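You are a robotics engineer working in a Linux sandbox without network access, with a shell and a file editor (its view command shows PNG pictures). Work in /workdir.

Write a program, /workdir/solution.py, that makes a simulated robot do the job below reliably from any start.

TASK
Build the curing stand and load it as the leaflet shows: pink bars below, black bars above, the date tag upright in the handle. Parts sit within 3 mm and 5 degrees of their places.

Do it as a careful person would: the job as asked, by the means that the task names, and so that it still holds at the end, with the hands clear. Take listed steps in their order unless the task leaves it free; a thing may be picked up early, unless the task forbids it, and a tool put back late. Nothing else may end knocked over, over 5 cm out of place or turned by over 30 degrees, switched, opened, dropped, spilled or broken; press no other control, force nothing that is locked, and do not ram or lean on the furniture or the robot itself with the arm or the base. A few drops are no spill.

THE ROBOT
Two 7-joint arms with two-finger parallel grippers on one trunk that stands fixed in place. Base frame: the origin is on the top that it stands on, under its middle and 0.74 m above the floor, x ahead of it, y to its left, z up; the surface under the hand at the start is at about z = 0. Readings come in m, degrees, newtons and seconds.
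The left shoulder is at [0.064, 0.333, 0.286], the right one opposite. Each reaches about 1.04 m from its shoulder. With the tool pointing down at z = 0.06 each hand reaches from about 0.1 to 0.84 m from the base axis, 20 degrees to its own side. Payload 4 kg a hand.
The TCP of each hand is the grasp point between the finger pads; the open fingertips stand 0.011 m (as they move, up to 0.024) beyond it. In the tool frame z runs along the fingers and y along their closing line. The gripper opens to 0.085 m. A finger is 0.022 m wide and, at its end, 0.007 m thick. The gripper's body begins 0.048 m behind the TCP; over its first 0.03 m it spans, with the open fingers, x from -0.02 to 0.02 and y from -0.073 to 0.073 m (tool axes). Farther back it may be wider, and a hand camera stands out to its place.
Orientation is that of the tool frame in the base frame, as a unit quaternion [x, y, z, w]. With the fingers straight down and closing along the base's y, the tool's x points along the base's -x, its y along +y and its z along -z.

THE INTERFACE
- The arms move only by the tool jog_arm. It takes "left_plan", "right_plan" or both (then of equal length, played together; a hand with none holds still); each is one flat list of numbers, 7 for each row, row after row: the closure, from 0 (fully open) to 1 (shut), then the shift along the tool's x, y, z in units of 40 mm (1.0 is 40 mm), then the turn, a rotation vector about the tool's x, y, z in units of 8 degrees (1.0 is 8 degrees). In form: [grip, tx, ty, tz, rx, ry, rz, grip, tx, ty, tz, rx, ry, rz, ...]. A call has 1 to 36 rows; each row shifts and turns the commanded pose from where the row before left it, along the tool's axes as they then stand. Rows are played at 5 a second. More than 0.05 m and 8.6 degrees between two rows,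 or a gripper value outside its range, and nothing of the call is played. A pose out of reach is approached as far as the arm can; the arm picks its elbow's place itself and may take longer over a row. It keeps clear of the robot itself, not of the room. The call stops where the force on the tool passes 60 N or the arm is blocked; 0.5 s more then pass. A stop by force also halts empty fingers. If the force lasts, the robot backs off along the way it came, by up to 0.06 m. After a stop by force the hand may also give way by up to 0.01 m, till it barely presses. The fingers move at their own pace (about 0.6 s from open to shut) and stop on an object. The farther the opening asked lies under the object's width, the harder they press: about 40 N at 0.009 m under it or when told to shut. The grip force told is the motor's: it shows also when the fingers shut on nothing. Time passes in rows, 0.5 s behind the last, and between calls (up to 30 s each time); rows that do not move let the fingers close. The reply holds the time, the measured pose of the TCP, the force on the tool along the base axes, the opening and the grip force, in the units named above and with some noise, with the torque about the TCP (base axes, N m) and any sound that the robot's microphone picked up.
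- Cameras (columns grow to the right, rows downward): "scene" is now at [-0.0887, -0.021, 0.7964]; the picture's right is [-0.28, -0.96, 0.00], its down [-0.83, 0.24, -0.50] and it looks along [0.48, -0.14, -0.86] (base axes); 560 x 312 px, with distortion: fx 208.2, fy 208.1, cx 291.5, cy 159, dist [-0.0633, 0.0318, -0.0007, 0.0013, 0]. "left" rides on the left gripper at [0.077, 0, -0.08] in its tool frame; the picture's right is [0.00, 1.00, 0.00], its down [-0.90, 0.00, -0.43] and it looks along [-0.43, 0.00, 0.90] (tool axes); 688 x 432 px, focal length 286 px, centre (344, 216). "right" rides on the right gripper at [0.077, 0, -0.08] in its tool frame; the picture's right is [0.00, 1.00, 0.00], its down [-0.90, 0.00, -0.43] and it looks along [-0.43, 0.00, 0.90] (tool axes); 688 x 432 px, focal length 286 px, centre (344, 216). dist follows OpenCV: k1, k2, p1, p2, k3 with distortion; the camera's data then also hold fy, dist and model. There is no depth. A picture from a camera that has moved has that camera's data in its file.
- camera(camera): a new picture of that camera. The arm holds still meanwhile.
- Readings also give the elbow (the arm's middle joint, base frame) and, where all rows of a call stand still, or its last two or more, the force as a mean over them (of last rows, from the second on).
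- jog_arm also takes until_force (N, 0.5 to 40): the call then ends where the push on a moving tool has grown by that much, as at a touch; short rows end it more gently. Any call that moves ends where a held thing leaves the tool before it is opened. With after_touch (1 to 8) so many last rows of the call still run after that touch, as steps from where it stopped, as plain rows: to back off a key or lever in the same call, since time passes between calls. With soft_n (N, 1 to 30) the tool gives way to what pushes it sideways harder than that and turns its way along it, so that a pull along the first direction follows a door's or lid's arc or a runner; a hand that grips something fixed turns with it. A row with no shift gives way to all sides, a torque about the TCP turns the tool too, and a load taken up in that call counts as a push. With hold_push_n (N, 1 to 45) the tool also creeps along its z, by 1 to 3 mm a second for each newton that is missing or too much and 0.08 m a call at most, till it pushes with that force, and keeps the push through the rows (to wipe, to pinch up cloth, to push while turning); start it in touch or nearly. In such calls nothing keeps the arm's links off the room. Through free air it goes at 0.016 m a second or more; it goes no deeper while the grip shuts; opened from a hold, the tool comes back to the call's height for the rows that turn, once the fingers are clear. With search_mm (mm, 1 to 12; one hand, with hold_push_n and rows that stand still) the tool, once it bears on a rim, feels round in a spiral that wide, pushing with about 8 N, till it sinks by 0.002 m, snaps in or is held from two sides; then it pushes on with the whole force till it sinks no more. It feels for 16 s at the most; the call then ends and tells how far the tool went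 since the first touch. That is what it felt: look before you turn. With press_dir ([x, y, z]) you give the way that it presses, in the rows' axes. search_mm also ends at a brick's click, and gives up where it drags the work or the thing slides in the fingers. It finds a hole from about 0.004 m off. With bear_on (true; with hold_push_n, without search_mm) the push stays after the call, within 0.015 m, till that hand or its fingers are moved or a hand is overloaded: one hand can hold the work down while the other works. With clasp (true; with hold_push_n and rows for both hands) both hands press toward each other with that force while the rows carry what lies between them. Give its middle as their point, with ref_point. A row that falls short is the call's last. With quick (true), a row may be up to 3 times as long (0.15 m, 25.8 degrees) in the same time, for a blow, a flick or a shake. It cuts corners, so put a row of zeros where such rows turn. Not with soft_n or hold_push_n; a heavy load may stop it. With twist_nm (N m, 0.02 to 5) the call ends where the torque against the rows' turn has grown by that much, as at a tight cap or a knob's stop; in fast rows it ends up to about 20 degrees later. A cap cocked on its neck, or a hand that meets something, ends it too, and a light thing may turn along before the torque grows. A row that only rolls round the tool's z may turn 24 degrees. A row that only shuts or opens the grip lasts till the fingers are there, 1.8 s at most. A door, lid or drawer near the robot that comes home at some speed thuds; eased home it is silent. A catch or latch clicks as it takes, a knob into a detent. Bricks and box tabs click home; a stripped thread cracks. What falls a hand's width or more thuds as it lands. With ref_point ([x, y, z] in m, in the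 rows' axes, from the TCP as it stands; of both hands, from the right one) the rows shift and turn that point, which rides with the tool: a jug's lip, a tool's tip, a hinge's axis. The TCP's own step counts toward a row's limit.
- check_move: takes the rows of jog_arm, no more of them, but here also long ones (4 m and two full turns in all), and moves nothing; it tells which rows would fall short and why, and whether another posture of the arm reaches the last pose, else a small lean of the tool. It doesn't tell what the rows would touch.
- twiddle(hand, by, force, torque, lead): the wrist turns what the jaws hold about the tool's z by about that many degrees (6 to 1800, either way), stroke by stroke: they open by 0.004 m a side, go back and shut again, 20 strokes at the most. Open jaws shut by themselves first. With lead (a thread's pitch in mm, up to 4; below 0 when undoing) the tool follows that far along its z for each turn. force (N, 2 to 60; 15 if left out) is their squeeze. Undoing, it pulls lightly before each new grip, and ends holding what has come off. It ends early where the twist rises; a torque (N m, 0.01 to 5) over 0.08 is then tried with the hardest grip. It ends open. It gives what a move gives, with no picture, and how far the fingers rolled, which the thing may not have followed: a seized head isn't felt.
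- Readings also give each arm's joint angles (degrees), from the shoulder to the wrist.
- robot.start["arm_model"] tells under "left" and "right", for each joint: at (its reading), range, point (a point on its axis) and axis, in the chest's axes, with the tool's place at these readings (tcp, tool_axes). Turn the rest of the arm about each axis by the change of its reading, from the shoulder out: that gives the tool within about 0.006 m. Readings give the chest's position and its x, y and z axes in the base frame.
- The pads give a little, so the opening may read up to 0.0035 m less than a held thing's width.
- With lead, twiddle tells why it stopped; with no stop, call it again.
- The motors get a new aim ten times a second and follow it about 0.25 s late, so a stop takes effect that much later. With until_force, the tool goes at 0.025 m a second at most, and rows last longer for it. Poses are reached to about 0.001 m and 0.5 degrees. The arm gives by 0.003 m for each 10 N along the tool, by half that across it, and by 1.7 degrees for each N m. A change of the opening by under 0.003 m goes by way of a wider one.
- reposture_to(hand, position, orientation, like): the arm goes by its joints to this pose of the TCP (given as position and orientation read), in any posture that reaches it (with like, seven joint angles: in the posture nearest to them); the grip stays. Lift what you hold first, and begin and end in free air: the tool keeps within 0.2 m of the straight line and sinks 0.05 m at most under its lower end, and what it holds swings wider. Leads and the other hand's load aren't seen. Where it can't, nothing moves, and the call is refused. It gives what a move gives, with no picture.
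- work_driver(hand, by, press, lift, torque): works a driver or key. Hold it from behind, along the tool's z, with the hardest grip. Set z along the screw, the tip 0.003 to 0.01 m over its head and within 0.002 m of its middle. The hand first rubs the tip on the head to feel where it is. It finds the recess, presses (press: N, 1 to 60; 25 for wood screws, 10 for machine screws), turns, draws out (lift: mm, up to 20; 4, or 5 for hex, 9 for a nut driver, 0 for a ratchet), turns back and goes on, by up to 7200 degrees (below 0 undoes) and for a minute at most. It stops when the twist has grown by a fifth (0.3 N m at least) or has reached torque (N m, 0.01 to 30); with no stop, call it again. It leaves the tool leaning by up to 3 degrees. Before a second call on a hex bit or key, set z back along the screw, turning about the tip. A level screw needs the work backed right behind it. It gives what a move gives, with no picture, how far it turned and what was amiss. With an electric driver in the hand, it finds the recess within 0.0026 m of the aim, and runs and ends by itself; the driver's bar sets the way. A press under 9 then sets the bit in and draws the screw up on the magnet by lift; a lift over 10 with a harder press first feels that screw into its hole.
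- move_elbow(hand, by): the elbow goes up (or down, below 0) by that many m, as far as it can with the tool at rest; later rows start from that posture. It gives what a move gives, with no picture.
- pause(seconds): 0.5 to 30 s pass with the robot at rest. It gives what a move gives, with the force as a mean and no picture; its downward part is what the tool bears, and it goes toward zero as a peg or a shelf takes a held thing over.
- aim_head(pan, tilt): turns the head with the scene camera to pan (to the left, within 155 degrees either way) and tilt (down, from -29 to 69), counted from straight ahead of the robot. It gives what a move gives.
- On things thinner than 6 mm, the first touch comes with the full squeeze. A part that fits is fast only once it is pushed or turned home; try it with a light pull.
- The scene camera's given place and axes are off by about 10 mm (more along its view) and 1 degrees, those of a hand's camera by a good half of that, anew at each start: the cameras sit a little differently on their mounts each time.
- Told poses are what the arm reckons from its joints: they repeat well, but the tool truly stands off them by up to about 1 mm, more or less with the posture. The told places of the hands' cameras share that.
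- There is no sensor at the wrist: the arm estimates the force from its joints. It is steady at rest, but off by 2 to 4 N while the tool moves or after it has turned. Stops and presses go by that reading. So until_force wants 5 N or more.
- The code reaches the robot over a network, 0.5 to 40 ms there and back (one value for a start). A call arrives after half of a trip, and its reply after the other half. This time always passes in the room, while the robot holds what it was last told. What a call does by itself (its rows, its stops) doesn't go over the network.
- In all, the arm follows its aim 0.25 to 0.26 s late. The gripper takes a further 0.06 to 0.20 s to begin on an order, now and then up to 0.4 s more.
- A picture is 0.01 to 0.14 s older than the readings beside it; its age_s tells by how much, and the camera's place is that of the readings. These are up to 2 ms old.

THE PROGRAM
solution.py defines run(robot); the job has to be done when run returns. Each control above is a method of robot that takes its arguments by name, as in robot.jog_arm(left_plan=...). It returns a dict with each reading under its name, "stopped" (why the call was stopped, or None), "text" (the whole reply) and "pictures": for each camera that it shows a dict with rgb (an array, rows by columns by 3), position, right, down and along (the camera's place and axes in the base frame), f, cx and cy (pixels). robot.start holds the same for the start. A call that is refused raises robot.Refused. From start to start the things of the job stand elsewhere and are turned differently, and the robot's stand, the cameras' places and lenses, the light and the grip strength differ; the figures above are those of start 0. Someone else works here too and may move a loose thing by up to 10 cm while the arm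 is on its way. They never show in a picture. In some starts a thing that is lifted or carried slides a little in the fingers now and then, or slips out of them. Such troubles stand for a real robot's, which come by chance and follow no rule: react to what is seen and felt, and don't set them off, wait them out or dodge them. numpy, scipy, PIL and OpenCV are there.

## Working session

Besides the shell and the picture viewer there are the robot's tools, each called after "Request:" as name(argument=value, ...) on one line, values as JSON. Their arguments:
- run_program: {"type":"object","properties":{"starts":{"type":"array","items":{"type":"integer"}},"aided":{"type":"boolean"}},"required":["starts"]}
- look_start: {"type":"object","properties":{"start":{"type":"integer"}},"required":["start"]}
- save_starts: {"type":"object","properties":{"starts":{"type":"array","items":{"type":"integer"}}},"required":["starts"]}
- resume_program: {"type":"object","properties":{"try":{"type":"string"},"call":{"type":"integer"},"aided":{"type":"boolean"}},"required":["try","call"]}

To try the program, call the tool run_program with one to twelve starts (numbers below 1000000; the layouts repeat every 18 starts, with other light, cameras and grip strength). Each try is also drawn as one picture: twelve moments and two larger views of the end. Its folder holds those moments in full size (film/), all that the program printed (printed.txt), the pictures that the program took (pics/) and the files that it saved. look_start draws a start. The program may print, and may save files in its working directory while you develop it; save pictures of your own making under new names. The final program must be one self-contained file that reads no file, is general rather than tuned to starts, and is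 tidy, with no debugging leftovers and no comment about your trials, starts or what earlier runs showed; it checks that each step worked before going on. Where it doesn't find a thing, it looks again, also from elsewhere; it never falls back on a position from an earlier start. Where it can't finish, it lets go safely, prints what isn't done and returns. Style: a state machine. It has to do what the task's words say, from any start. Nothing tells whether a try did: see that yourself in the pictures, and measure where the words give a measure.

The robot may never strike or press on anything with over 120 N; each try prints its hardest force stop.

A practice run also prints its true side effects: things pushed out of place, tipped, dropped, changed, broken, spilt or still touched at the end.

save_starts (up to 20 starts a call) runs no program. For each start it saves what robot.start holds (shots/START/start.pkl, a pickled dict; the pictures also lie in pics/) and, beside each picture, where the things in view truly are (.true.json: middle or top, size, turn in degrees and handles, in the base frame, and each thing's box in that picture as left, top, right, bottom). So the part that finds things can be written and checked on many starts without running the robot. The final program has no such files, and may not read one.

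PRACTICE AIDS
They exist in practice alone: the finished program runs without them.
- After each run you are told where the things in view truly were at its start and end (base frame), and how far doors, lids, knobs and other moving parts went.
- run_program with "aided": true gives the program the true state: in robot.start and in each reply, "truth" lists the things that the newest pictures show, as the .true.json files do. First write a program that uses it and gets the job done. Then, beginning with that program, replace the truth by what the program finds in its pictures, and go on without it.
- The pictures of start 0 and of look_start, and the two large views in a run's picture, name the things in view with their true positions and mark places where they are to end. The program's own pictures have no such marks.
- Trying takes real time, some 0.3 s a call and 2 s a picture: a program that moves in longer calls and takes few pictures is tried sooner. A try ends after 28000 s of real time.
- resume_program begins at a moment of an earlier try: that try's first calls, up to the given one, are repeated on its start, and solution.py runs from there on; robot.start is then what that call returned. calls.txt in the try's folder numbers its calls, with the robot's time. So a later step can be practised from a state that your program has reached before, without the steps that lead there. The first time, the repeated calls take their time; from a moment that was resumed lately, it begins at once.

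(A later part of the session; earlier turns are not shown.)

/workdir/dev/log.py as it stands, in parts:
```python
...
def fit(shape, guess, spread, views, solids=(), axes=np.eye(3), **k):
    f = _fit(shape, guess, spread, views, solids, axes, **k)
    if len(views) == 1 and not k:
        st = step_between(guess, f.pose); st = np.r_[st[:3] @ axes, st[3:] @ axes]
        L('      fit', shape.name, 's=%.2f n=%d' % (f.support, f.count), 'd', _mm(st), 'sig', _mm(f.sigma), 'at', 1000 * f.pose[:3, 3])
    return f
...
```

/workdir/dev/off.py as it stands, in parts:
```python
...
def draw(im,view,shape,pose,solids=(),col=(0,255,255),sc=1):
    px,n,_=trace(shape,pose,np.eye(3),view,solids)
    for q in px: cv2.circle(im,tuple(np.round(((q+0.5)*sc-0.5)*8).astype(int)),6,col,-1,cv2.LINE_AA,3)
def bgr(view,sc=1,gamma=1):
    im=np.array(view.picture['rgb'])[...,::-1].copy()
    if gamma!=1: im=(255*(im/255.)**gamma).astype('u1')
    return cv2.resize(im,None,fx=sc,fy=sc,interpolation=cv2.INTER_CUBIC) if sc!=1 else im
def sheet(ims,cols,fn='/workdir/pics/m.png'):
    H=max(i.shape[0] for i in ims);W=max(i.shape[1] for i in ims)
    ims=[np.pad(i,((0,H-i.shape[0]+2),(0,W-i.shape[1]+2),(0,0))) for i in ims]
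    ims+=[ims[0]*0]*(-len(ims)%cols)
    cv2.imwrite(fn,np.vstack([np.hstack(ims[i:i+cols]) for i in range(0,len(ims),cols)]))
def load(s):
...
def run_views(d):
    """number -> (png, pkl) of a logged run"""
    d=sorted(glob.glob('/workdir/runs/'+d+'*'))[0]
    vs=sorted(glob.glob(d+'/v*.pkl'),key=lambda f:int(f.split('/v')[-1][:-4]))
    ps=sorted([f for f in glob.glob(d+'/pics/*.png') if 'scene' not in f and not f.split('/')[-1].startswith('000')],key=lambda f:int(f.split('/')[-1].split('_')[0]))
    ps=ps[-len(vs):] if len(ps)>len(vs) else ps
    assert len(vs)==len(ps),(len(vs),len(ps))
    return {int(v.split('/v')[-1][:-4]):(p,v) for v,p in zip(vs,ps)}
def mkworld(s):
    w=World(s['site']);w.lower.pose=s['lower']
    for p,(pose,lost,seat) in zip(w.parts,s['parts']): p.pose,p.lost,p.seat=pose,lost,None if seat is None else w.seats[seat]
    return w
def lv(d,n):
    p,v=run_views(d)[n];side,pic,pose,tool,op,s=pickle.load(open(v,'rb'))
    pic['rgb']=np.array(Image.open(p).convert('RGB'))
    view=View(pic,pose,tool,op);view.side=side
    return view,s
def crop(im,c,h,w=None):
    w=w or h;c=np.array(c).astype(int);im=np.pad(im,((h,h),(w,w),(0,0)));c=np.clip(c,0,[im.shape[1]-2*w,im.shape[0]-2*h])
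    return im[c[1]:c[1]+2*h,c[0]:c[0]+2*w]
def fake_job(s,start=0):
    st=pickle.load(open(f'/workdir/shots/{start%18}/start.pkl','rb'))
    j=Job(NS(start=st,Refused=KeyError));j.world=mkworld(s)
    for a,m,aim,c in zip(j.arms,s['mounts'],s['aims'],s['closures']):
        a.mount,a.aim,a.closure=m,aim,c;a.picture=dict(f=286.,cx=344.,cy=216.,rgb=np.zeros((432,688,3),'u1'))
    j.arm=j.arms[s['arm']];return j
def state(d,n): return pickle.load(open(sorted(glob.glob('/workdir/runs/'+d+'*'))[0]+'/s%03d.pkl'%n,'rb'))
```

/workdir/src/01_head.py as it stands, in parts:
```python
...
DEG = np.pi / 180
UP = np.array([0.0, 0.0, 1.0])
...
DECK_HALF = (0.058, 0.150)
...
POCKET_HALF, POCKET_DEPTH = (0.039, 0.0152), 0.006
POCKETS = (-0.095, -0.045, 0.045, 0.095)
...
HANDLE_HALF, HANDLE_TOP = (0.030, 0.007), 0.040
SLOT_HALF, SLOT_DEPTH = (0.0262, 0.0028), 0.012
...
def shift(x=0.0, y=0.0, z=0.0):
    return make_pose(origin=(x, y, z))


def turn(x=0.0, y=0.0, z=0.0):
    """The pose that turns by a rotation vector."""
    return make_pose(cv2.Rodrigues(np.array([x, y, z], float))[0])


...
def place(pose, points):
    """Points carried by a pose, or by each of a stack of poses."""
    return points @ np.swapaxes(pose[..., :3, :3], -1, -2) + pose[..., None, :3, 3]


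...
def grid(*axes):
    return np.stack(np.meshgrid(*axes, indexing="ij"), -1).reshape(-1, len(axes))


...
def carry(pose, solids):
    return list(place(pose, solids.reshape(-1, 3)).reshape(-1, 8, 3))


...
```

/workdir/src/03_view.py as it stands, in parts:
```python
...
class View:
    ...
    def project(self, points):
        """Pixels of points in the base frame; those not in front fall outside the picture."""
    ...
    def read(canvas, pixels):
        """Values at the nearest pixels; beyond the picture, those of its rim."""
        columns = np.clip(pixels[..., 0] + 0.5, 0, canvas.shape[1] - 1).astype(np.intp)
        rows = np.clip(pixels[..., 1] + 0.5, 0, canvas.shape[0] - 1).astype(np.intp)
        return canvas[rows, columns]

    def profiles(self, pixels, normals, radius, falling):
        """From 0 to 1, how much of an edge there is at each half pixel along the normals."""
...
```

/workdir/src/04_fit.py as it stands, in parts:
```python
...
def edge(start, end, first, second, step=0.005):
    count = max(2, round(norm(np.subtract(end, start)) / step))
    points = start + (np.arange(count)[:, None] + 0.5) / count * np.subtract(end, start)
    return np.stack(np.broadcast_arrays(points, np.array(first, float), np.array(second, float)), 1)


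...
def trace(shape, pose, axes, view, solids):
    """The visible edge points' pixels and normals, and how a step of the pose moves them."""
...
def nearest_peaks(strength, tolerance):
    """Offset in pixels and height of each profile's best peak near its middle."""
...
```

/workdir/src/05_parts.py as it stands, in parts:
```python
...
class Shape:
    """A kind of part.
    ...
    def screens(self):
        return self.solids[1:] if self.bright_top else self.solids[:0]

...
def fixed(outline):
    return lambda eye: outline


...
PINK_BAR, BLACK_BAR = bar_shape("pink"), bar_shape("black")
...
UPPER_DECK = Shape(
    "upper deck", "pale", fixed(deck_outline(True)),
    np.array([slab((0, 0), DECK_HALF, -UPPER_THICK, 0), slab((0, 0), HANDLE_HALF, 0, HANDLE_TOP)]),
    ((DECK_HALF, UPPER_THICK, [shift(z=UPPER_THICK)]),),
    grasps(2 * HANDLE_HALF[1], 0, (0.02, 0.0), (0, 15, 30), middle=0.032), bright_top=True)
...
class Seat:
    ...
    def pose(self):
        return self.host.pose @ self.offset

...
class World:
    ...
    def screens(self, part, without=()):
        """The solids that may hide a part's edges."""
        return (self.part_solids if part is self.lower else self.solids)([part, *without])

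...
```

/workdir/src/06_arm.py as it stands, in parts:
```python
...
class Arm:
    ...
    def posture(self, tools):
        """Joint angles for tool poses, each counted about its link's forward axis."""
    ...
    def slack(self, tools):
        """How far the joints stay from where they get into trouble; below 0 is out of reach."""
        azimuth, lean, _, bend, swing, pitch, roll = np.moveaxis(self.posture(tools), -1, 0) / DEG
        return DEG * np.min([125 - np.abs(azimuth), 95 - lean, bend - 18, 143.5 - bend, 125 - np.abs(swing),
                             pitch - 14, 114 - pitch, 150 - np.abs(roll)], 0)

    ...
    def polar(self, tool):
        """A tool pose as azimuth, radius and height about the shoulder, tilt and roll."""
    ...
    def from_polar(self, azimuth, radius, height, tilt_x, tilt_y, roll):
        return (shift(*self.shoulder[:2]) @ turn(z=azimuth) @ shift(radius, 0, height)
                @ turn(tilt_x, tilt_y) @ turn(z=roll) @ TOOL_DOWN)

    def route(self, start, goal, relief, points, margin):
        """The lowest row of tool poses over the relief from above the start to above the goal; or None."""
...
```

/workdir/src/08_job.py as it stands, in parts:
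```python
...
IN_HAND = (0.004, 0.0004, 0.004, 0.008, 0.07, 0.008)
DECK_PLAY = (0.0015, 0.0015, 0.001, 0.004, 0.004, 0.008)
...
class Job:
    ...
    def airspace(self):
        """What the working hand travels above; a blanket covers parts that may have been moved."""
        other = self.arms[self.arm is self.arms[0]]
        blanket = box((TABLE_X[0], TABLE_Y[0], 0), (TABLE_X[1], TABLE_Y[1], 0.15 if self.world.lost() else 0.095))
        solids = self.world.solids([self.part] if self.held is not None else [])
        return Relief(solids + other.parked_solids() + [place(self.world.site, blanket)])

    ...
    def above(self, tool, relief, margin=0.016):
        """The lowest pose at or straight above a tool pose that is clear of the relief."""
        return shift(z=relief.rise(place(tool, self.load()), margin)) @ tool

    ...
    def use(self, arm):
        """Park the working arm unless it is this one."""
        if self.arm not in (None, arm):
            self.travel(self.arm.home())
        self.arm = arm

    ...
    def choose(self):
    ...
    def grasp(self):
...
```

```bash
cd /workdir && grep -E "err|  E |SEAT|^[A-Z]" runs/018_start1/log.txt | cut -c1-120
```

```text
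CHOOSE (#299)
APPROACH (#299)
      err [2.15 0.23 0.87 0.39 0.02 0.17] moved [-143.27 -376.53  -88.49]
GRASP (#302)
      err [ 2.29 -0.01  0.54  0.05  0.08  0.02] moved [ 0.55 -1.17  0.03]
      err [ 2.29 -0.01  0.54  0.05  0.08  0.02] moved [0. 0. 0.]
      err [1.99 0.29 0.74 0.05 0.08 0.02] moved [  0.    0.  -15.2]
      err [1.68 0.19 1.   0.09 0.16 0.04] moved [ -1.99  -0.29 -40.56]
      err [ 1.88 -0.01  1.1   0.    0.07  0.11] moved [0. 0. 0.]
      err [ 1.98 -0.41  1.3   0.17  0.06  0.19] moved [ 0.  0. 30.]
CARRY (#309)
      err [ 0.59 -0.72  1.97 -0.    0.1   0.28] moved [138.69 423.2  134.93]
CARRY (#310)
      err [ 0.73 -0.22  1.15 -0.    0.22  0.28] moved [   0.36 -140.     -0.07]
SEAT
      err [ 0.63 -0.32  1.55 -0.    0.1   0.28] moved [0. 0. 2.]
  E near [ 0.63 -0.32  1.55 -0.    0.1   0.28]
      err [ 0.76 -0.73  1.6  -0.01  0.32  0.55] moved [-0.63  0.32 -8.55]
  E pre [ 0.13 -0.42  0.05 -0.    0.22  0.28]
      err [ 1.49 -0.35  0.95  0.06  0.08  0.26] moved [-0.12  0.42 -5.05]
  E rim [ 0.73  0.38 -0.65  0.07 -0.24 -0.29]
      err [ 1.29 -0.15  1.65  0.06  0.08  0.26] moved [-0. -0. -2.]
  E on [ 0.53  0.58  0.05  0.07 -0.24 -0.29]
      err [ 1.19 -0.15  1.65  0.06  0.08  0.26] moved [ 0. -0. -2.]
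  E on [ 0.43  0.58  0.05  0.07 -0.24 -0.29]
      err [ 1.29 -0.05  1.85  0.06  0.08  0.26] moved [ 0. -0. -2.]
  E on [ 0.53  0.68  0.25  0.07 -0.24 -0.29]
CARRY (#317)
      err [ 0.76 -0.72  1.82  0.24  0.22  0.19] moved [ 0.63 49.26 17.63]
SEAT
      err [ 0.66 -0.72  1.22  0.24  0.22  0.19] moved [-0.  0.  2.]
  E near [ 0.66 -0.72  1.22  0.24  0.22  0.19]
      err [ 0.62 -0.53  1.85  0.02 -0.02  0.32] moved [-0.66  0.71 -8.23]
  E pre [-0.04  0.18  0.62 -0.22 -0.24  0.13]
      err [ 0.89 -0.25  1.57  0.26  0.19  0.52] moved [ 0.03 -0.18 -5.62]
  E rim [ 0.26  0.28 -0.28  0.24  0.22  0.19]
      err [ 0.69 -0.15  1.37  0.37  0.19  0.53] moved [-0.  0. -2.]
  E on [ 0.06  0.38 -0.48  0.35  0.22  0.21]
      err [ 0.59 -0.15  1.47  0.26  0.19  0.52] moved [-0.  0. -2.]
  E on [-0.04  0.38 -0.38  0.24  0.22  0.19]
      err [ 0.99 -0.35  1.17  0.26  0.19  0.52] moved [ 0.  0. -2.]
  E on [ 0.36  0.18 -0.68  0.24  0.22  0.19]
CARRY (#324)
      err [ 0.29 -0.62  1.77  0.35  0.22  0.21] moved [ 0.39 89.46 17.89]
SEAT
      err [ 0.39 -0.42  1.27  0.35  0.22  0.21] moved [ 0. -0.  2.]
  E near [ 0.39 -0.42  1.27  0.35  0.22  0.21]
      err [-0.12 -0.62  1.95  0.12 -0.02  0.45] moved [-0.39  0.41 -8.28]
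  E pre [-0.51 -0.22  0.67 -0.23 -0.24  0.24]
      err [ 0.38  0.05  1.72 -0.15  0.31  0.11] moved [ 0.5   0.22 -5.67]
  E rim [ 0.49  0.68 -0.23 -0.27  0.33 -0.34]
      err [ 0.58 -0.05  1.92 -0.16  0.31  0.23] moved [ 0. -0. -2.]
  E on [ 0.69  0.58 -0.03 -0.28  0.33 -0.22]
      err [ 0.78 -0.25  1.62 -0.16  0.31  0.23] moved [-0. -0. -2.]
  E on [ 0.89  0.38 -0.33 -0.28  0.33 -0.22]
      err [ 0.88 -0.15  1.92 -0.16  0.31  0.23] moved [ 0.  0. -2.]
  E on [ 0.99  0.48 -0.03 -0.28  0.33 -0.22]
CARRY (#331)
      err [ 0.02 -0.41  2.15 -0.1   0.33  0.15] moved [-0.24 49.37 17.98]
SEAT
      err [-0.18 -0.31  1.75 -0.1   0.33  0.15] moved [0. 0. 2.]
  E near [-0.18 -0.31  1.75 -0.1   0.33  0.15]
      err [ 0.03 -0.93  2.09  0.25  0.09  0.36] moved [ 0.19  0.32 -8.75]
  E pre [ 0.22 -0.61  0.35  0.35 -0.24  0.21]
      err [ 0.16 -0.43  1.75  0.15 -0.15  0.5 ] moved [-0.23  0.6  -5.35]
  E rim [ 0.12  0.49 -0.35 -0.1  -0.24  0.15]
      err [ 0.46 -0.43  2.15  0.03 -0.03  0.49] moved [ 0. -0. -2.]
  E on [ 0.42  0.49  0.05 -0.22 -0.13  0.13]
      err [-0.54 -0.33  1.65  0.03 -0.03  0.49] moved [ 0.  0. -2.]
  E on [-0.58  0.59 -0.45 -0.22 -0.13  0.13]
      err [-0.44 -0.43  2.15  0.03 -0.03  0.49] moved [ 0. -0. -2.]
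  E on [-0.48  0.49  0.05 -0.22 -0.13  0.13]
```

```bash
cd /workdir && grep -v "fit " runs/017_start10/log.txt | head -44 | cut -c1-200
```

```text
PREPARE (#0)
   #1 4s jog_arm l rows=8  p=[380.  360.2 380.4] F=[ 0. -1. -0.] w=85.3 g=0 J=[-74   9 -78  90   9  88 175]
   #2 6s jog_arm r rows=8  p=[ 380.1 -360.2  380.1] F=[-1.  1. -2.] w=85.3 g=0 J=[-74  10 -79  90   9  88 175]
   #3 16s reposture_to l rows=0  p=[270.1 693.9 329.8] F=[3. 3. 1.] w=85.3 g=0 J=[-61  15  -1  84   0  80   0]
   #4 25s reposture_to r rows=0  p=[ 270.3 -693.6  329.9] F=[3. 1. 2.] w=85.3 g=0 J=[-61  15  -1  84   0  80   0]
   #5 26s aim_head r rows=0 {'pan': 0, 'tilt': 62} p=[ 270.4 -693.6  329.8] F=[3. 1. 2.] w=85.3 g=0 J=[-61  15  -1  84   0  80   0]
SURVEY (#6)
   #7 30s jog_arm l rows=10  p=[315.4 529.6 359.4] F=[1. 3. 1.] w=85.3 g=0 J=[-47   2  -9  95   0  83  -7]
   #8 look left
   #9 33s jog_arm l rows=10  p=[445.7 390.1 359.6] F=[2. 3. 3.] w=85.3 g=0 J=[-28  12 -24  84   5  85   4]
   #10 look left
   #11 37s jog_arm l rows=16  p=[355.8 309.9 359.3] F=[2. 2. 1.] w=85.3 g=0 J=[-29  -2 -31  98  -1  83  88]
   #12 look left
   #13 41s jog_arm l rows=16  p=[255.9 210.  358.8] F=[2. 4. 1.] w=85.3 g=0 J=[-42 -21 -47 106 -15  88  -3]
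   #14 look left
   #15 44s jog_arm l rows=12  p=[366.5  10.3 198. ] F=[3. 3. 2.] w=85.3 g=0 J=[ -95  -40 -111   95  -39   73   -8]
   #16 look left
   #17 48s jog_arm l rows=16  p=[346.9  20.3 198.8] F=[1. 4. 3.] w=85.3 g=0 J=[-103  -28 -132  100  -23   63   68]
   #18 look left
   #19 53s jog_arm l rows=25  p=[346.3  50.3 198.7] F=[3. 4. 1.] w=85.3 g=0 J=[-88 -47 -92 103 -48  80 -63]
   #20 look left
   #21 59s jog_arm l rows=24  p=[368.9 610.4 312. ] F=[2. 4. 2.] w=85.3 g=0 J=[-175  -41  -87   86  -41   94   24]
      text ['left hand out of reach, approached as far as the arm can: row 18 (row 18: joint 1 at its end (1 is at the shoulder); short by 0.011 m and 0.0 degrees)']
   #22 59s jog_arm l rows=6  p=[367.4 612.  313.3] F=[2. 3. 1.] w=85.3 g=0 J=[-176  -40  -87   87  -41   94   24]
      text ['left hand out of reach, approached as far as the arm can: row 1 (row 1: joint 1 at its end (1 is at the shoulder); short by 0.031 m and 0.0 degrees)']
   #23 60s jog_arm l rows=6  p=[366.9 613.8 314.5] F=[1. 4. 1.] w=85.3 g=0 J=[-175  -40  -86   87  -41   94   25]
      text ['left hand out of reach, approached as far as the arm can: row 1 (row 1: joint 1 at its end (1 is at the shoulder); short by 0.03 m and 0.0 degrees)']
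  !! Setback('the left arm fell short by 126 mm, 2 degrees')
RECOVER (#23)
   #24 62s jog_arm l rows=4  p=[367.1 613.6 314.4] F=[3. 4. 1.] w=85.3 g=0 J=[-175  -40  -86   87  -41   94   25]
   #25 63s jog_arm l rows=3  p=[367.1 613.6 314.4] F=[3. 3. 1.] w=85.3 g=0 J=[-175  -40  -86   87  -41   94   25]
CHOOSE (#25)
SEARCH (#25)
   #26 65s jog_arm l rows=8  p=[332.3 540.1 360.5] F=[2. 4. 2.] w=85.3 g=0 J=[-157  -30  -80   91  -29   95   32]
   #27 look left
   #28 67s jog_arm l rows=10  p=[462.2 399.2 360.2] F=[2. 4. 2.] w=85.3 g=0 J=[-144  -32  -95   80  -32   96   44]
   #29 look left
   #30 71s jog_arm l rows=16  p=[372.5 320.1 360.3] F=[ 1.  2. -0.] w=85.3 g=0 J=[-111   -4 -104   95   -5   84   97]
   #31 look left
   #32 75s jog_arm l rows=16  p=[271.6 220.1 360.6] F=[2. 4. 1.] w=85.3 g=0 J=[-105   12 -140  105    8   85  -36]
   #33 76s move_elbow l rows=0 {'by': 0.2} p=[271.6 220.1 360.5] F=[2. 3. 2.] w=85.3 g=0 J=[-105   12 -140  105    8   85  -36]
      text ['left hand out of reach, approached as far as the arm can: row 1']
   #34 look left
   #35 88s jog_arm l rows=19  p=[270.3 694.1 329.4] F=[2. 4. 2.] w=85.3 g=0 J=[-101   27  -64   83   24   85  -22]
```

```bash
cd /workdir && awk '/^APPROACH \(#(320|354|366|122)\)/{f=1} f{print} /^(CHOOSE|RECOVER)/{f=0}' runs/017_start1/log.txt | cut -c1-190
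```

```text
APPROACH (#122)
  !! Setback('the right arm finds no way')
RECOVER (#122)
APPROACH (#320)
   #321 608s jog_arm r rows=15  p=[ 172.1 -240.2  139.3] F=[-2.  1.  3.] w=85.1 g=0 J=[ 58  20  18 131  -2  60  10]
   #322 look right
      fit black bar s=0.54 n=99 d [-0.82 -0.94 -0.24  0.09 -0.06 -0.2 ] sig [0.86 0.79 0.86 0.51 0.55 0.75] at [ 160.27 -250.69   41.33]
      fit date tag s=0.77 n=76 d [ 0.34 -0.42  0.05 -0.02  0.02  0.17] sig [0.28 1.35 1.26 0.96 0.63 0.48] at [ 249.73 -277.59   35.42]
CHOOSE (#322)
APPROACH (#354)
   #355 667s jog_arm l rows=15  p=[ 165.  -245.5  137.4] F=[-1.  1.  1.] w=85.1 g=0 J=[  62   42  -19   81    0   50 -122]
   #356 look left
      fit black bar s=0.69 n=103 d [ 0.62  0.22 -0.35  0.26 -0.15 -0.17] sig [0.55 0.61 0.78 0.51 0.51 0.58] at [ 160.88 -250.47   40.98]
      fit date tag s=0.67 n=87 d [ 0.94  0.2  -0.22  0.01  0.11  0.24] sig [0.42 1.21 1.36 1.04 0.82 0.57] at [ 249.98 -277.2    36.31]
CHOOSE (#356)
APPROACH (#366)
   #367 694s jog_arm r rows=18  p=[ 270.2 -693.8  330.3] F=[1. 1. 1.] w=85.1 g=0 J=[-39  16  28  85  -7  81   7]
   #368 702s jog_arm l rows=36  p=[ 165.6 -245.2  137.3] F=[-1. -1.  2.] w=85.1 g=0 J=[  62   43  -19   81    0   50 -122]
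   #369 703s jog_arm l rows=2  p=[ 165.8 -245.2  137.6] F=[-1. -1.  2.] w=85.1 g=0 J=[  62   43  -19   81    0   50 -122]
   #370 look left
      fit black bar s=0.72 n=103 d [ 0.13  0.26 -0.1   0.27 -0.27 -0.08] sig [0.47 0.5  0.8  0.45 0.46 0.59] at [ 161.01 -250.21   40.88]
      fit date tag s=0.65 n=87 d [ 0.25 -0.1  -0.15  0.06  0.06  0.01] sig [0.41 1.19 1.38 1.04 0.84 0.61] at [ 249.75 -277.25   36.23]
CHOOSE (#370)
```

```bash
cd /workdir && cat > dev/t_x.py <<'E'
from off import *
j=fake_job(state('017_start1',122),1)
j.choose();m=j.move;arm=j.arm
tool=m.start@m.grasp.tool
print('aim',arm.posture(arm.aim)/DEG,arm.polar(arm.aim))
print('tool',arm.posture(tool)/DEG,arm.polar(tool))
rel=j.airspace()
for back in (0,0.04,0.08,0.12):
    s=j.above(shift(z=0.045)@tool@shift(z=-back),rel)
    print(back,s[:3,3],arm.posture(s)/DEG,arm.slack(s)/DEG,[arm.route(arm.aim,s,rel,j.load(),mg) is not None for mg in (0.016,0.002)])
    a,b=arm.polar(arm.aim),arm.polar(s)
    if back==0:
        for t in np.linspace(0,1,8): print('   ',arm.posture(arm.from_polar(*(a+t*(b-a))))/DEG)
print(arm.links)
for z in (0.1,0.2,0.25,0.3,0.36,0.42):
    print(z,[int(arm.posture(arm.from_polar(0,r,z,0,0,0))[1]/DEG) for r in (0.15,0.2,0.25,0.3,0.35,0.4,0.45)])
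E
cd dev && python3 t_x.py
```

```text
aim [-23.54  37.25   0.    86.78  -0.    55.98   6.46] [-0.41  0.52  0.14 -0.    0.   -0.11]
tool [-24.76  65.25   0.    57.41   2.46  87.07   4.21] [-0.41  0.49  0.02  0.06  0.52 -0.11]
0 [ 0.51 -0.52  0.77] [-24.76  40.79   0.     0.    12.61 168.67  16.71] -54.67280737871164 [False, False]
    [-23.54  37.25   0.    86.78  -0.    55.98   6.46]
    [-23.77  34.24   0.    74.19   0.47  75.8    6.06]
    [-23.98  34.85   0.    56.84   0.89  96.79   5.99]
    [-24.17  41.4    0.    28.81   1.5  122.5    6.38]
    [-24.34  49.51   0.     0.     2.99 147.42   7.79]
    [-24.5   46.08   0.     0.     4.56 155.07   9.1 ]
    [-24.64  43.21   0.     0.     7.2  162.12  11.5 ]
    [-24.76  40.79   0.     0.    12.61 168.67  16.71]
0.04 [ 0.53 -0.53  0.8 ] [-24.91  40.51   0.     0.    12.56 168.96  16.54] -54.96258908666488 [False, False]
0.08 [ 0.55 -0.54  0.81] [-25.05  40.89   0.     0.    11.82 168.62  15.67] -54.61568553226465 [False, False]
0.12 [ 0.57 -0.55  0.94] [-25.18  37.37   0.     0.    16.49 172.05  20.31] -58.04707092325918 [False, False]
(np.float64(0.42083939929621605), np.float64(0.3143883903708914), np.float64(0.30950008077543373))
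0.1 [5, 10, 15, 19, 24, 28, 33]
0.2 [-14, -6, 0, 7, 13, 19, 25]
0.25 [-19, -11, -3, 2, 9, 15, 22]
0.3 [-21, -14, -6, 0, 6, 13, 19]
0.36 [-22, -15, -8, -1, 5, 11, 18]
0.42 [-22, -15, -8, -1, 4, 11, 19]
```

```bash
cd /workdir && awk '/-> date tag/{f=1} f{print}' runs/017_start7/log.txt | grep -vE "fit (upper|black)" | cut -c1-150 | awk '/^GRASP|^INSERT|^CHECK|^APPR/{c=0} {c++} c<6' | tail -75
```

```text
ALIGN (#441)
INSERT (#445)
   #446 752s jog_arm l rows=13 {'until_force': 14} p=[445.3  18.5 222. ] F=[1. 1. 1.] w=4.1 g=19 J=[ 34  30  -8  82   3  69 -41] STOP stopped in row 1
   #447 753s jog_arm l rows=6  p=[444.   19.  251.5] F=[ 1. -1. -0.] w=4.1 g=19 J=[ 34  29  -8  79   2  74 -41]
  left MISS
ALIGN (#447)
INSERT (#451)
   #452 759s jog_arm l rows=13 {'until_force': 14} p=[445.8  20.  222.4] F=[-0.  1.  0.] w=4.1 g=19 J=[ 33  30  -8  82   2  69 -40] STOP stopped in ro
   #453 761s jog_arm l rows=6  p=[444.8  21.1 250.6] F=[-0.  1. -0.] w=4.1 g=19 J=[ 33  29  -8  79   2  74 -41]
  left MISS
ALIGN (#453)
INSERT (#457)
   #458 766s jog_arm l rows=13 {'until_force': 14} p=[442.3  20.  221.5] F=[-1. -0.  2.] w=4.1 g=19 J=[ 34  30  -7  82   3  69 -41] STOP stopped in ro
   #459 768s jog_arm l rows=6  p=[441.1  20.1 251.7] F=[ 0. -0. -0.] w=4.1 g=19 J=[ 34  28  -8  79   2  74 -41]
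  left MISS
ALIGN (#459)
INSERT (#463)
   #464 774s jog_arm l rows=13 {'until_force': 14} p=[448.8  19.6 222.5] F=[ 0. -0.  1.] w=4.1 g=19 J=[ 33  30  -7  82   3  69 -40] STOP stopped in ro
   #465 775s jog_arm l rows=6  p=[447.6  20.1 250.9] F=[-0. -1. -0.] w=4.1 g=19 J=[ 33  30  -7  78   2  75 -41]
  !! Setback('the date tag does not go into its place')
RECOVER (#465)
INSERT (#470)
   #471 786s jog_arm l rows=12 {'until_force': 14} p=[ 250.4 -229.3   60.3] F=[0. 0. 1.] w=4.1 g=19 J=[ 60  55 -23  69  22  61   4] STOP stopped in ro
  left [ 0.23 -1.26  0.89  0.23  0.04 -0.03]
RELEASE (#471)
   #472 788s jog_arm l rows=3  p=[ 250.4 -229.3   60.3] F=[ 1. -0.  1.] w=11.9 g=0 J=[ 60  55 -23  70  22  61   4]
CHECK (#473)
   #474 792s jog_arm l rows=7  p=[ 250.3 -228.3  135.9] F=[1. 0. 0.] w=11.9 g=0 J=[ 60  50 -25  65  20  70   6]
   #475 793s jog_arm l rows=3  p=[ 250.2 -228.1  136.5] F=[0. 0. 1.] w=85.3 g=0 J=[ 60  50 -25  66  20  70   6]
   #476 look left
      fit lower deck s=0.32 n=19 d [-0.22 -0.11 -0.2   0.02  0.01 -0.06] sig [1.24 1.43 0.84 0.22 0.23 0.43] at [441.32  20.03  33.84]
APPROACH (#476)
   #477 795s jog_arm l rows=6  p=[ 249.4 -227.1  135.6] F=[ 0. -0.  0.] w=85.3 g=0 J=[ 59  49 -25  68  20  67   6]
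   #478 look left
      fit date tag s=0.73 n=78 d [-0.19 -0.35 -0.06  0.01 -0.11  0.02] sig [0.4  2.74 1.49 1.14 0.89 0.75] at [ 249.43 -227.37   37.25]
GRASP (#478)
   #479 797s jog_arm l rows=6  p=[ 249.4 -227.1  135.5] F=[-0.  0.  0.] w=85.3 g=0 J=[ 59  49 -25  68  20  67   6]
   #480 799s jog_arm l rows=3  p=[ 249.5 -227.1  135.5] F=[-0.  0.  0.] w=25.9 g=0 J=[ 59  49 -25  68  20  67   6]
   #481 800s jog_arm l rows=5  p=[ 249.5 -227.5   92.1] F=[-0.  0.  0.] w=25.9 g=0 J=[ 59  52 -24  71  21  61   5]
   #482 802s jog_arm l rows=7 {'until_force': 12} p=[ 249.5 -227.3   64.9] F=[ 1.  0. -1.] w=25.9 g=0 J=[ 60  54 -23  72  22  58   4]
INSERT (#490)
   #491 816s jog_arm l rows=13 {'until_force': 14} p=[442.   18.6 236.9] F=[-0. -0.  0.] w=4.1 g=19 J=[ 35  30  -5  80   1  72 -40] STOP stopped in ro
   #492 818s jog_arm l rows=6  p=[442.1  19.7 263.9] F=[-0. -0. -2.] w=4.1 g=19 J=[ 34  29  -5  77   1  77 -39]
  left MISS
ALIGN (#492)
INSERT (#496)
   #497 824s jog_arm l rows=13 {'until_force': 14} p=[442.   18.9 226.7] F=[-4.  0. 10.] w=4.1 g=19 J=[ 34  31  -5  80   0  72 -39]
  left [ 0.05 -0.47 -0.78  0.19 -0.48 -0.17]
RELEASE (#497)
   #498 826s jog_arm l rows=3  p=[442.   18.8 226.6] F=[-1.  1.  1.] w=11.9 g=0 J=[ 34  31  -5  80   0  72 -39]
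CHECK (#499)
   #500 829s jog_arm l rows=6  p=[444.5  19.5 265.8] F=[0. 2. 0.] w=11.9 g=0 J=[ 36  28  -5  78   2  75 -41]
   #501 832s jog_arm l rows=3  p=[444.5  19.5 265.8] F=[0. 2. 0.] w=85.3 g=0 J=[ 36  28  -5  78   2  75 -41]
   #502 look left
      fit date tag s=0.66 n=74 d [-0.17 -0.05  0.   -0.01 -0.01  0.45] sig [1.88 0.41 1.46 1.   1.13 0.62] at [443.03  19.05 192.75]
APPROACH (#511)
   #512 856s jog_arm r rows=17  p=[443.4 -76.2 270.5] F=[-0. -0. -2.] w=85.3 g=0 J=[  4  26 -47  89  23  70  36]
   #513 858s move_elbow r rows=0 {'by': 0.2} p=[443.2 -76.2 270.5] F=[-3. -1. -3.] w=85.3 g=0 J=[ 18  21 -23  89  11  68  46]
      text ['right hand out of reach, approached as far as the arm can: row 1']
   #514 look right
GRASP (#514)
   #515 860s jog_arm r rows=6  p=[442.3 -76.  270.6] F=[-1. -3. -2.] w=85.3 g=0 J=[ 18  21 -24  89  11  67  46]
   #516 861s jog_arm r rows=3  p=[442.3 -76.  270.6] F=[-2. -2. -2.] w=85.3 g=0 J=[ 18  21 -24  89  11  67  46]
   #517 862s jog_arm r rows=3  p=[441.8 -75.7 251.8] F=[-2. -1. -1.] w=85.3 g=0 J=[ 18  22 -23  92  12  64  46]
   #518 865s jog_arm r rows=10 {'until_force': 12} p=[442.7 -74.8 208.7] F=[ 0.  1. -2.] w=85.3 g=0 J=[ 19  25 -23  96  14  57  44]
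INSERT (#526)
   #527 880s jog_arm r rows=9 {'until_force': 14} p=[443.6 -75.6 206.3] F=[-1. -2.  8.] w=74.8 g=23 J=[  40   26   10   93   -5   62 -119]
  left [ 0.4   0.76 -1.62 -0.14 -0.13 -0.33]
RELEASE (#527)
   #528 882s jog_arm r rows=3  p=[443.5 -75.7 206.4] F=[-1. -4.  1.] w=83.7 g=0 J=[  40   26   10   93   -5   62 -119]
CHECK (#529)
   #530 886s jog_arm r rows=7  p=[442.7 -76.7 263.8] F=[ 2. -2.  3.] w=83.7 g=0 J=[  40   23   11   86   -5   72 -119]
   #531 887s jog_arm r rows=3  p=[442.7 -76.7 263.9] F=[ 2. -2.  3.] w=83.7 g=0 J=[  40   23   11   86   -5   72 -119]
   #532 look right
  seat True lost False
```

```bash
cd /workdir && awk '/-> black bar 4 right cost 0.0/{f=1} f{print} /-> black bar 7/{if(f) exit}' runs/017_start7/log.txt | cut -c1-170 | tail -24; grep -nE "fit black bar.* at \[ *44[0-9.]* +-7[0-9]" runs/017_start7/log.txt | cut -c1-150
```

```text
   #246 look right
      fit black bar s=0.58 n=68 d [-0.12  0.05  2.05  0.09 -0.62  0.04] sig [0.47 0.24 1.09 0.36 0.52 0.36] at [443.33 -74.52 210.67]
      fit upper deck s=0.71 n=334 d [ 0.03 -0.23 -0.5  -0.05  0.03  0.06] sig [0.19 0.21 0.3  0.12 0.2  0.13] at [442.49  20.62 146.06]
   #247 453s jog_arm r rows=5  p=[444.5 -74.4 238.4] F=[ 4. -1. -2.] w=28.1 g=23 J=[ 19  26 -21  88  10  68 -42]
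   #248 look right
      fit black bar s=0.65 n=69 d [-0.39 -0.07  1.64  0.06  0.22 -0.06] sig [0.41 0.23 0.54 0.34 0.46 0.36] at [442.49 -74.56 198.32]
      fit upper deck s=0.70 n=320 d [-0.01  0.14 -0.15  0.    0.04  0.1 ] sig [0.19 0.2  0.26 0.11 0.19 0.14] at [442.48  20.76 145.92]
   #249 454s jog_arm r rows=3  p=[445.1 -74.4 232.1] F=[ 3.  1. -2.] w=28.1 g=22 J=[ 19  27 -21  88  10  68 -42]
INSERT (#249)
   #250 457s jog_arm r rows=8 {'until_force': 14} p=[445.2 -73.1 219.5] F=[-4. -0.  8.] w=28.1 g=23 J=[ 20  27 -21  90  11  65 -43]
  left [ 0.43  0.77 -2.18 -0.11 -0.56  0.21]
RELEASE (#250)
   #251 458s jog_arm r rows=3  p=[445.2 -73.1 219.2] F=[-1. -2. -1.] w=36.5 g=0 J=[ 20  27 -21  90  11  65 -43]
   #252 460s jog_arm r rows=7  p=[445.  -73.8 255.3] F=[-0. -2. -1.] w=36.5 g=0 J=[ 20  25 -21  86  10  71 -42]
CHECK (#252)
   #253 462s jog_arm r rows=7  p=[443.1 -74.9 264. ] F=[-1. -0. -1.] w=36.5 g=0 J=[ 20  25 -21  85   9  73 -41]
   #254 464s jog_arm r rows=3  p=[443.2 -74.7 263.9] F=[-2. -2. -0.] w=85.3 g=0 J=[ 19  24 -21  85   9  72 -41]
   #255 look right
      fit upper deck s=0.69 n=374 d [ 0.39 -0.29 -0.05 -0.03  0.04 -0.12] sig [0.19 0.2  0.3  0.12 0.2  0.13] at [442.87  20.47 145.86]
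      fit black bar s=0.67 n=94 d [ 0.05  0.86  0.43  0.   -0.15  0.46] sig [0.76 0.45 0.85 0.7  0.87 0.54] at [443.16 -73.59 182.01]
      fit upper deck s=0.70 n=376 d [ 0.03  0.01  0.   -0.02  0.27 -0.01] sig [0.18 0.21 0.32 0.14 0.35 0.13] at [442.9   20.48 145.87]
  seat True lost False
CHOOSE (#255)
  -> black bar 7 left cost 0.2 lean 0 width 28 depth 6 from [446.25 250.98  50.62] to [442.91 115.55 181.14] cpu 1.1
488:      fit black bar s=0.58 n=68 d [-0.12  0.05  2.05  0.09 -0.62  0.04] sig [0.47 0.24 1.09 0.36 0.52 0.36] at [443.33 -74.52 210.67]
492:      fit black bar s=0.65 n=69 d [-0.39 -0.07  1.64  0.06  0.22 -0.06] sig [0.41 0.23 0.54 0.34 0.46 0.36] at [442.49 -74.56 198.32]
506:      fit black bar s=0.67 n=94 d [ 0.05  0.86  0.43  0.   -0.15  0.46] sig [0.76 0.45 0.85 0.7  0.87 0.54] at [443.16 -73.59 182.01]
594:      fit black bar s=0.47 n=103 d [-0.12 -0.14  0.24  0.73 -0.63 -0.42] sig [1.27 0.63 1.1  0.68 0.89 0.52] at [443.04 -73.72 182.25]
1167:      fit black bar s=0.26 n=86 d [-1.78 -2.52  0.77  0.23 -0.41 -1.5 ] sig [0.99 1.23 1.19 0.95 1.07 1.23] at [441.38 -76.11 182.78]
1192:      fit black bar s=0.59 n=93 d [-1.13  0.24 -0.7   0.21  0.06  0.45] sig [0.49 0.82 1.02 0.83 0.76 0.69] at [444.02 -74.07 184.04]
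1200:      fit black bar s=0.70 n=47 d [-0.35 -0.02  0.19  0.03 -0.61 -0.01] sig [1.03 0.3  0.64 0.37 0.8  0.42] at [444.77 -74.87 183.8 ]
1206:      fit black bar s=0.66 n=83 d [-0.66  0.09  0.59  0.02  0.44 -0.01] sig [0.42 0.25 0.49 0.36 0.4  0.4 ] at [442.56 -76.93 212.11]
1210:      fit black bar s=0.63 n=83 d [-0.2   0.01  0.07  0.03  0.43 -0.  ] sig [0.43 0.25 0.53 0.37 0.41 0.4 ] at [442.83 -76.41 199.25]
1224:      fit black bar s=0.55 n=94 d [ 0.61  0.02 -0.79  0.23 -0.12 -0.3 ] sig [0.41 0.72 1.04 0.85 0.71 0.92] at [443.62 -75.19 181.59]
```

```bash
cd /workdir && cat > dev/t_x.py <<'E'
from off import *
ims=[]
for d,n in (('017_start1',485),('017_start7',248),('017_start7',246),('017_start1',313)):
    v,s=lv(d,n);w=mkworld(s)
    part=w.parts[s['part']]
    sol=w.screens(part)
    f=fit(BLACK_BAR,v.tool@s['held'],IN_HAND,[v],sol,v.tool[:3,:3])
    sd=w.screens(w.upper,[part])+carry(f.pose,BLACK_BAR.solids)
    g=fit(UPPER_DECK,w.upper.pose,DECK_PLAY,[v],sd)
    sc=4
    im=bgr(v,sc,0.5)
    draw(im,v,BLACK_BAR,f.pose,sol,(0,0,255),sc);draw(im,v,UPPER_DECK,g.pose,sd,(255,0,0),sc)
    ims.append(crop(im,v.project(place(f.pose,np.array([[0.0375*np.sign(f.pose[0,0]),0,0.0]]))[0])*sc,330,260))
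sheet(ims,4)
E
cd dev && python3 t_x.py
```

```text
(no output)
```

View /workdir/pics/m.png

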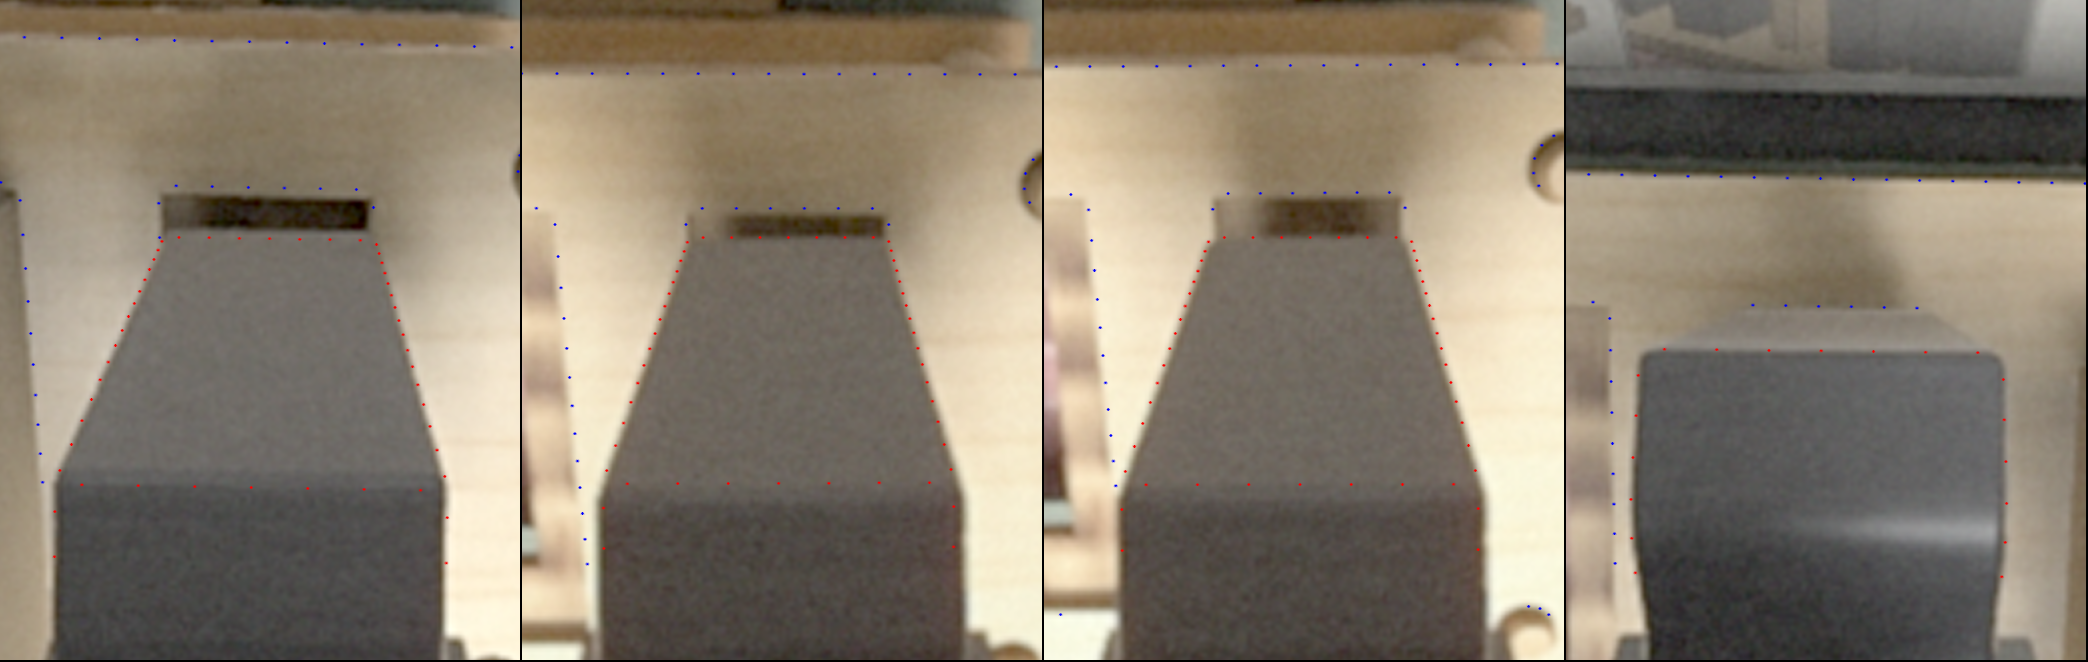

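```bash
cd /workdir && cat > dev/t_geo.py <<'E'
from off import *
from collections import defaultdict
import dataclasses
def groups(upper):
    G={}
    def rect(name,mid,half,h,walls):
        for axis,side in product((0,1),(1,-1)):
            out,along=side*np.eye(3)[axis],np.eye(3)[1-axis]
            c=np.r_[mid,h]+half[axis]*out
            G.setdefault(f'{name}{"xy"[axis]}{"+" if side>0 else "-"}',[]).append(edge(c-(half[1-axis]-.002)*along,c+(half[1-axis]-.002)*along,UP,walls*out,0.002))
    rect('rim',(0,0),DECK_HALF,0,1)
    for y in POCKETS: rect('pock',(0,y),POCKET_HALF,0,-1)
    if upper:
        rect('hand',(0,0),HANDLE_HALF,HANDLE_TOP,1);rect('slot',(0,0),SLOT_HALF,HANDLE_TOP,-1)
    return {k:np.vstack(v) for k,v in G.items()}
def resid(shape,pose,v,sol,G):
    out={}
    if pose[0,0]<0: pose=pose@turn(z=np.pi)
    for k,o in G.items():
        sh=Shape('x','wood',fixed(o),shape.solids,bright_top=True)
        px,n,sl=trace(sh,pose,pose[:3,:3],v,sol)
        if len(px)<4: continue
        st=v.profiles(px,n,4,True);off,pk=nearest_peaks(st,2.0)
        ax='xy'.index(k[-2]);ok=pk>0.5
        if ok.sum()>=4: out[k]=1000*np.median(off[ok]/sl[ok,ax])
    return out
for upper in (True,False):
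  G=groups(upper)
  for d in ('017_start1','017_start3','017_start7'):
    R=defaultdict(list)
    for n in run_views(d):
        v,s=lv(d,n)
        if s is None or n<45: continue
        w=mkworld(s);host=w.upper if upper else w.lower
        if host.lost or (upper and not host.seat) or (not upper and w.upper.seat): continue
        if norm(v.pose[:2,3]-host.pose[:2,3])>0.2: continue
        part=w.parts[s['part']] if s['part'] is not None else None
        sol=w.screens(host,[part] if s['held'] is not None else [])
        if s['held'] is not None: sol=sol+carry(v.tool@s['held'],part.shape.solids)
        f=fit(host.shape,host.pose,DECK_PLAY,[v],sol)
        if f.support<0.5: continue
        for k,x in resid(host.shape,f.pose,v,sol,G).items(): R[k].append(x)
    print('upper' if upper else 'lower',d,' '.join('%s %.2f(%d)'%(k,np.median(x),len(x)) for k,x in sorted(R.items())))
E
cd dev && python3 t_geo.py
```

```text
upper 017_start1 handx+ 0.36(14) handx- -0.88(6) handy+ -1.01(21) handy- 0.09(18) pockx+ -0.19(21) pockx- 0.56(6) pocky+ -0.21(19) pocky- 0.22(20) rimx+ 0.05(21) rimx- -0.08(19) rimy+ -0.04(18) rimy- -0.05(18) sloty+ 0.15(21) sloty- 0.06(19)
upper 017_start3 handx+ 0.38(17) handx- -1.01(16) handy+ -0.24(27) handy- 0.80(28) pockx+ -0.21(24) pockx- 0.43(11) pocky+ -0.10(27) pocky- 0.12(28) rimx+ 0.06(28) rimx- 0.05(29) rimy+ -0.05(23) rimy- 0.01(22) sloty+ -0.01(19) sloty- -0.05(28)
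upper 017_start7 handx+ 0.44(11) handx- -1.00(11) handy+ -1.18(46) handy- 1.08(51) pockx+ -0.06(49) pockx- 0.59(9) pocky+ -0.06(51) pocky- 0.25(52) rimx+ 0.03(54) rimx- 0.13(53) rimy+ -0.06(47) rimy- 0.02(49) sloty+ 0.42(30) sloty- -0.25(50)
lower 017_start1 pockx+ 0.37(14) pockx- 0.33(9) pocky+ 0.00(16) pocky- 0.00(17) rimx+ 0.03(18) rimx- -0.02(21) rimy+ -0.00(15) rimy- -0.06(14)
lower 017_start3 pockx+ 0.14(10) pockx- 0.25(9) pocky+ -0.02(16) pocky- 0.05(14) rimx+ -0.01(15) rimx- -0.04(17) rimy+ 0.05(13) rimy- -0.07(14)
lower 017_start7 pockx+ -0.07(12) pockx- 0.37(10) pocky+ -0.11(12) pocky- 0.13(13) rimx+ 0.10(15) rimx- -0.01(20) rimy+ -0.07(16) rimy- 0.05(13)
```

```bash
cd /workdir && cat > dev/t_x.py <<'E'
from off import *
import matplotlib; matplotlib.use('Agg'); import matplotlib.pyplot as plt
fig,ax=plt.subplots(3,3,figsize=(18,11))
for i,(d,n) in enumerate((('017_start1',485),('017_start7',248),('017_start7',246))):
    v,s=lv(d,n);w=mkworld(s)
    part=w.parts[s['part']]
    sd=w.screens(w.upper,[part])+carry(v.tool@s['held'],BLACK_BAR.solids)
    g=fit(UPPER_DECK,w.upper.pose,DECK_PLAY,[v],sd);P=g.pose if g.pose[0,0]>0 else g.pose@turn(z=np.pi)
    raw=np.array(v.picture['rgb'],np.float32)[...,1]
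    for j,(lo,hi) in enumerate(((0.030,0.046),(0.050,0.066),(-0.046,-0.030))):
        xs=np.linspace(lo,hi,100)
        for y in POCKETS:
            pts=place(P,np.c_[grid(xs,y+np.linspace(-0.012,0.012,9)),np.zeros(900)])
            px=v.project(pts).astype(np.float32).reshape(100,9,2)
            if v.read(v.free,px).all(): ax[i,j].plot(1000*xs,cv2.remap(raw,px,None,cv2.INTER_LINEAR).mean(1),label=str(y))
        ax[i,j].axvline((39,58,-39)[j]);ax[i,j].legend();ax[i,j].grid()
plt.tight_layout();plt.savefig('/workdir/pics/m.png',dpi=70)
E
cd dev && python3 t_x.py
```

```text
Traceback (most recent call last):
  File "/workdir/dev/t_x.py", line 2, in <module>
    import matplotlib; matplotlib.use('Agg'); import matplotlib.pyplot as plt
    ^^^^^^^^^^^^^^^^^
ModuleNotFoundError: No module named 'matplotlib'
```

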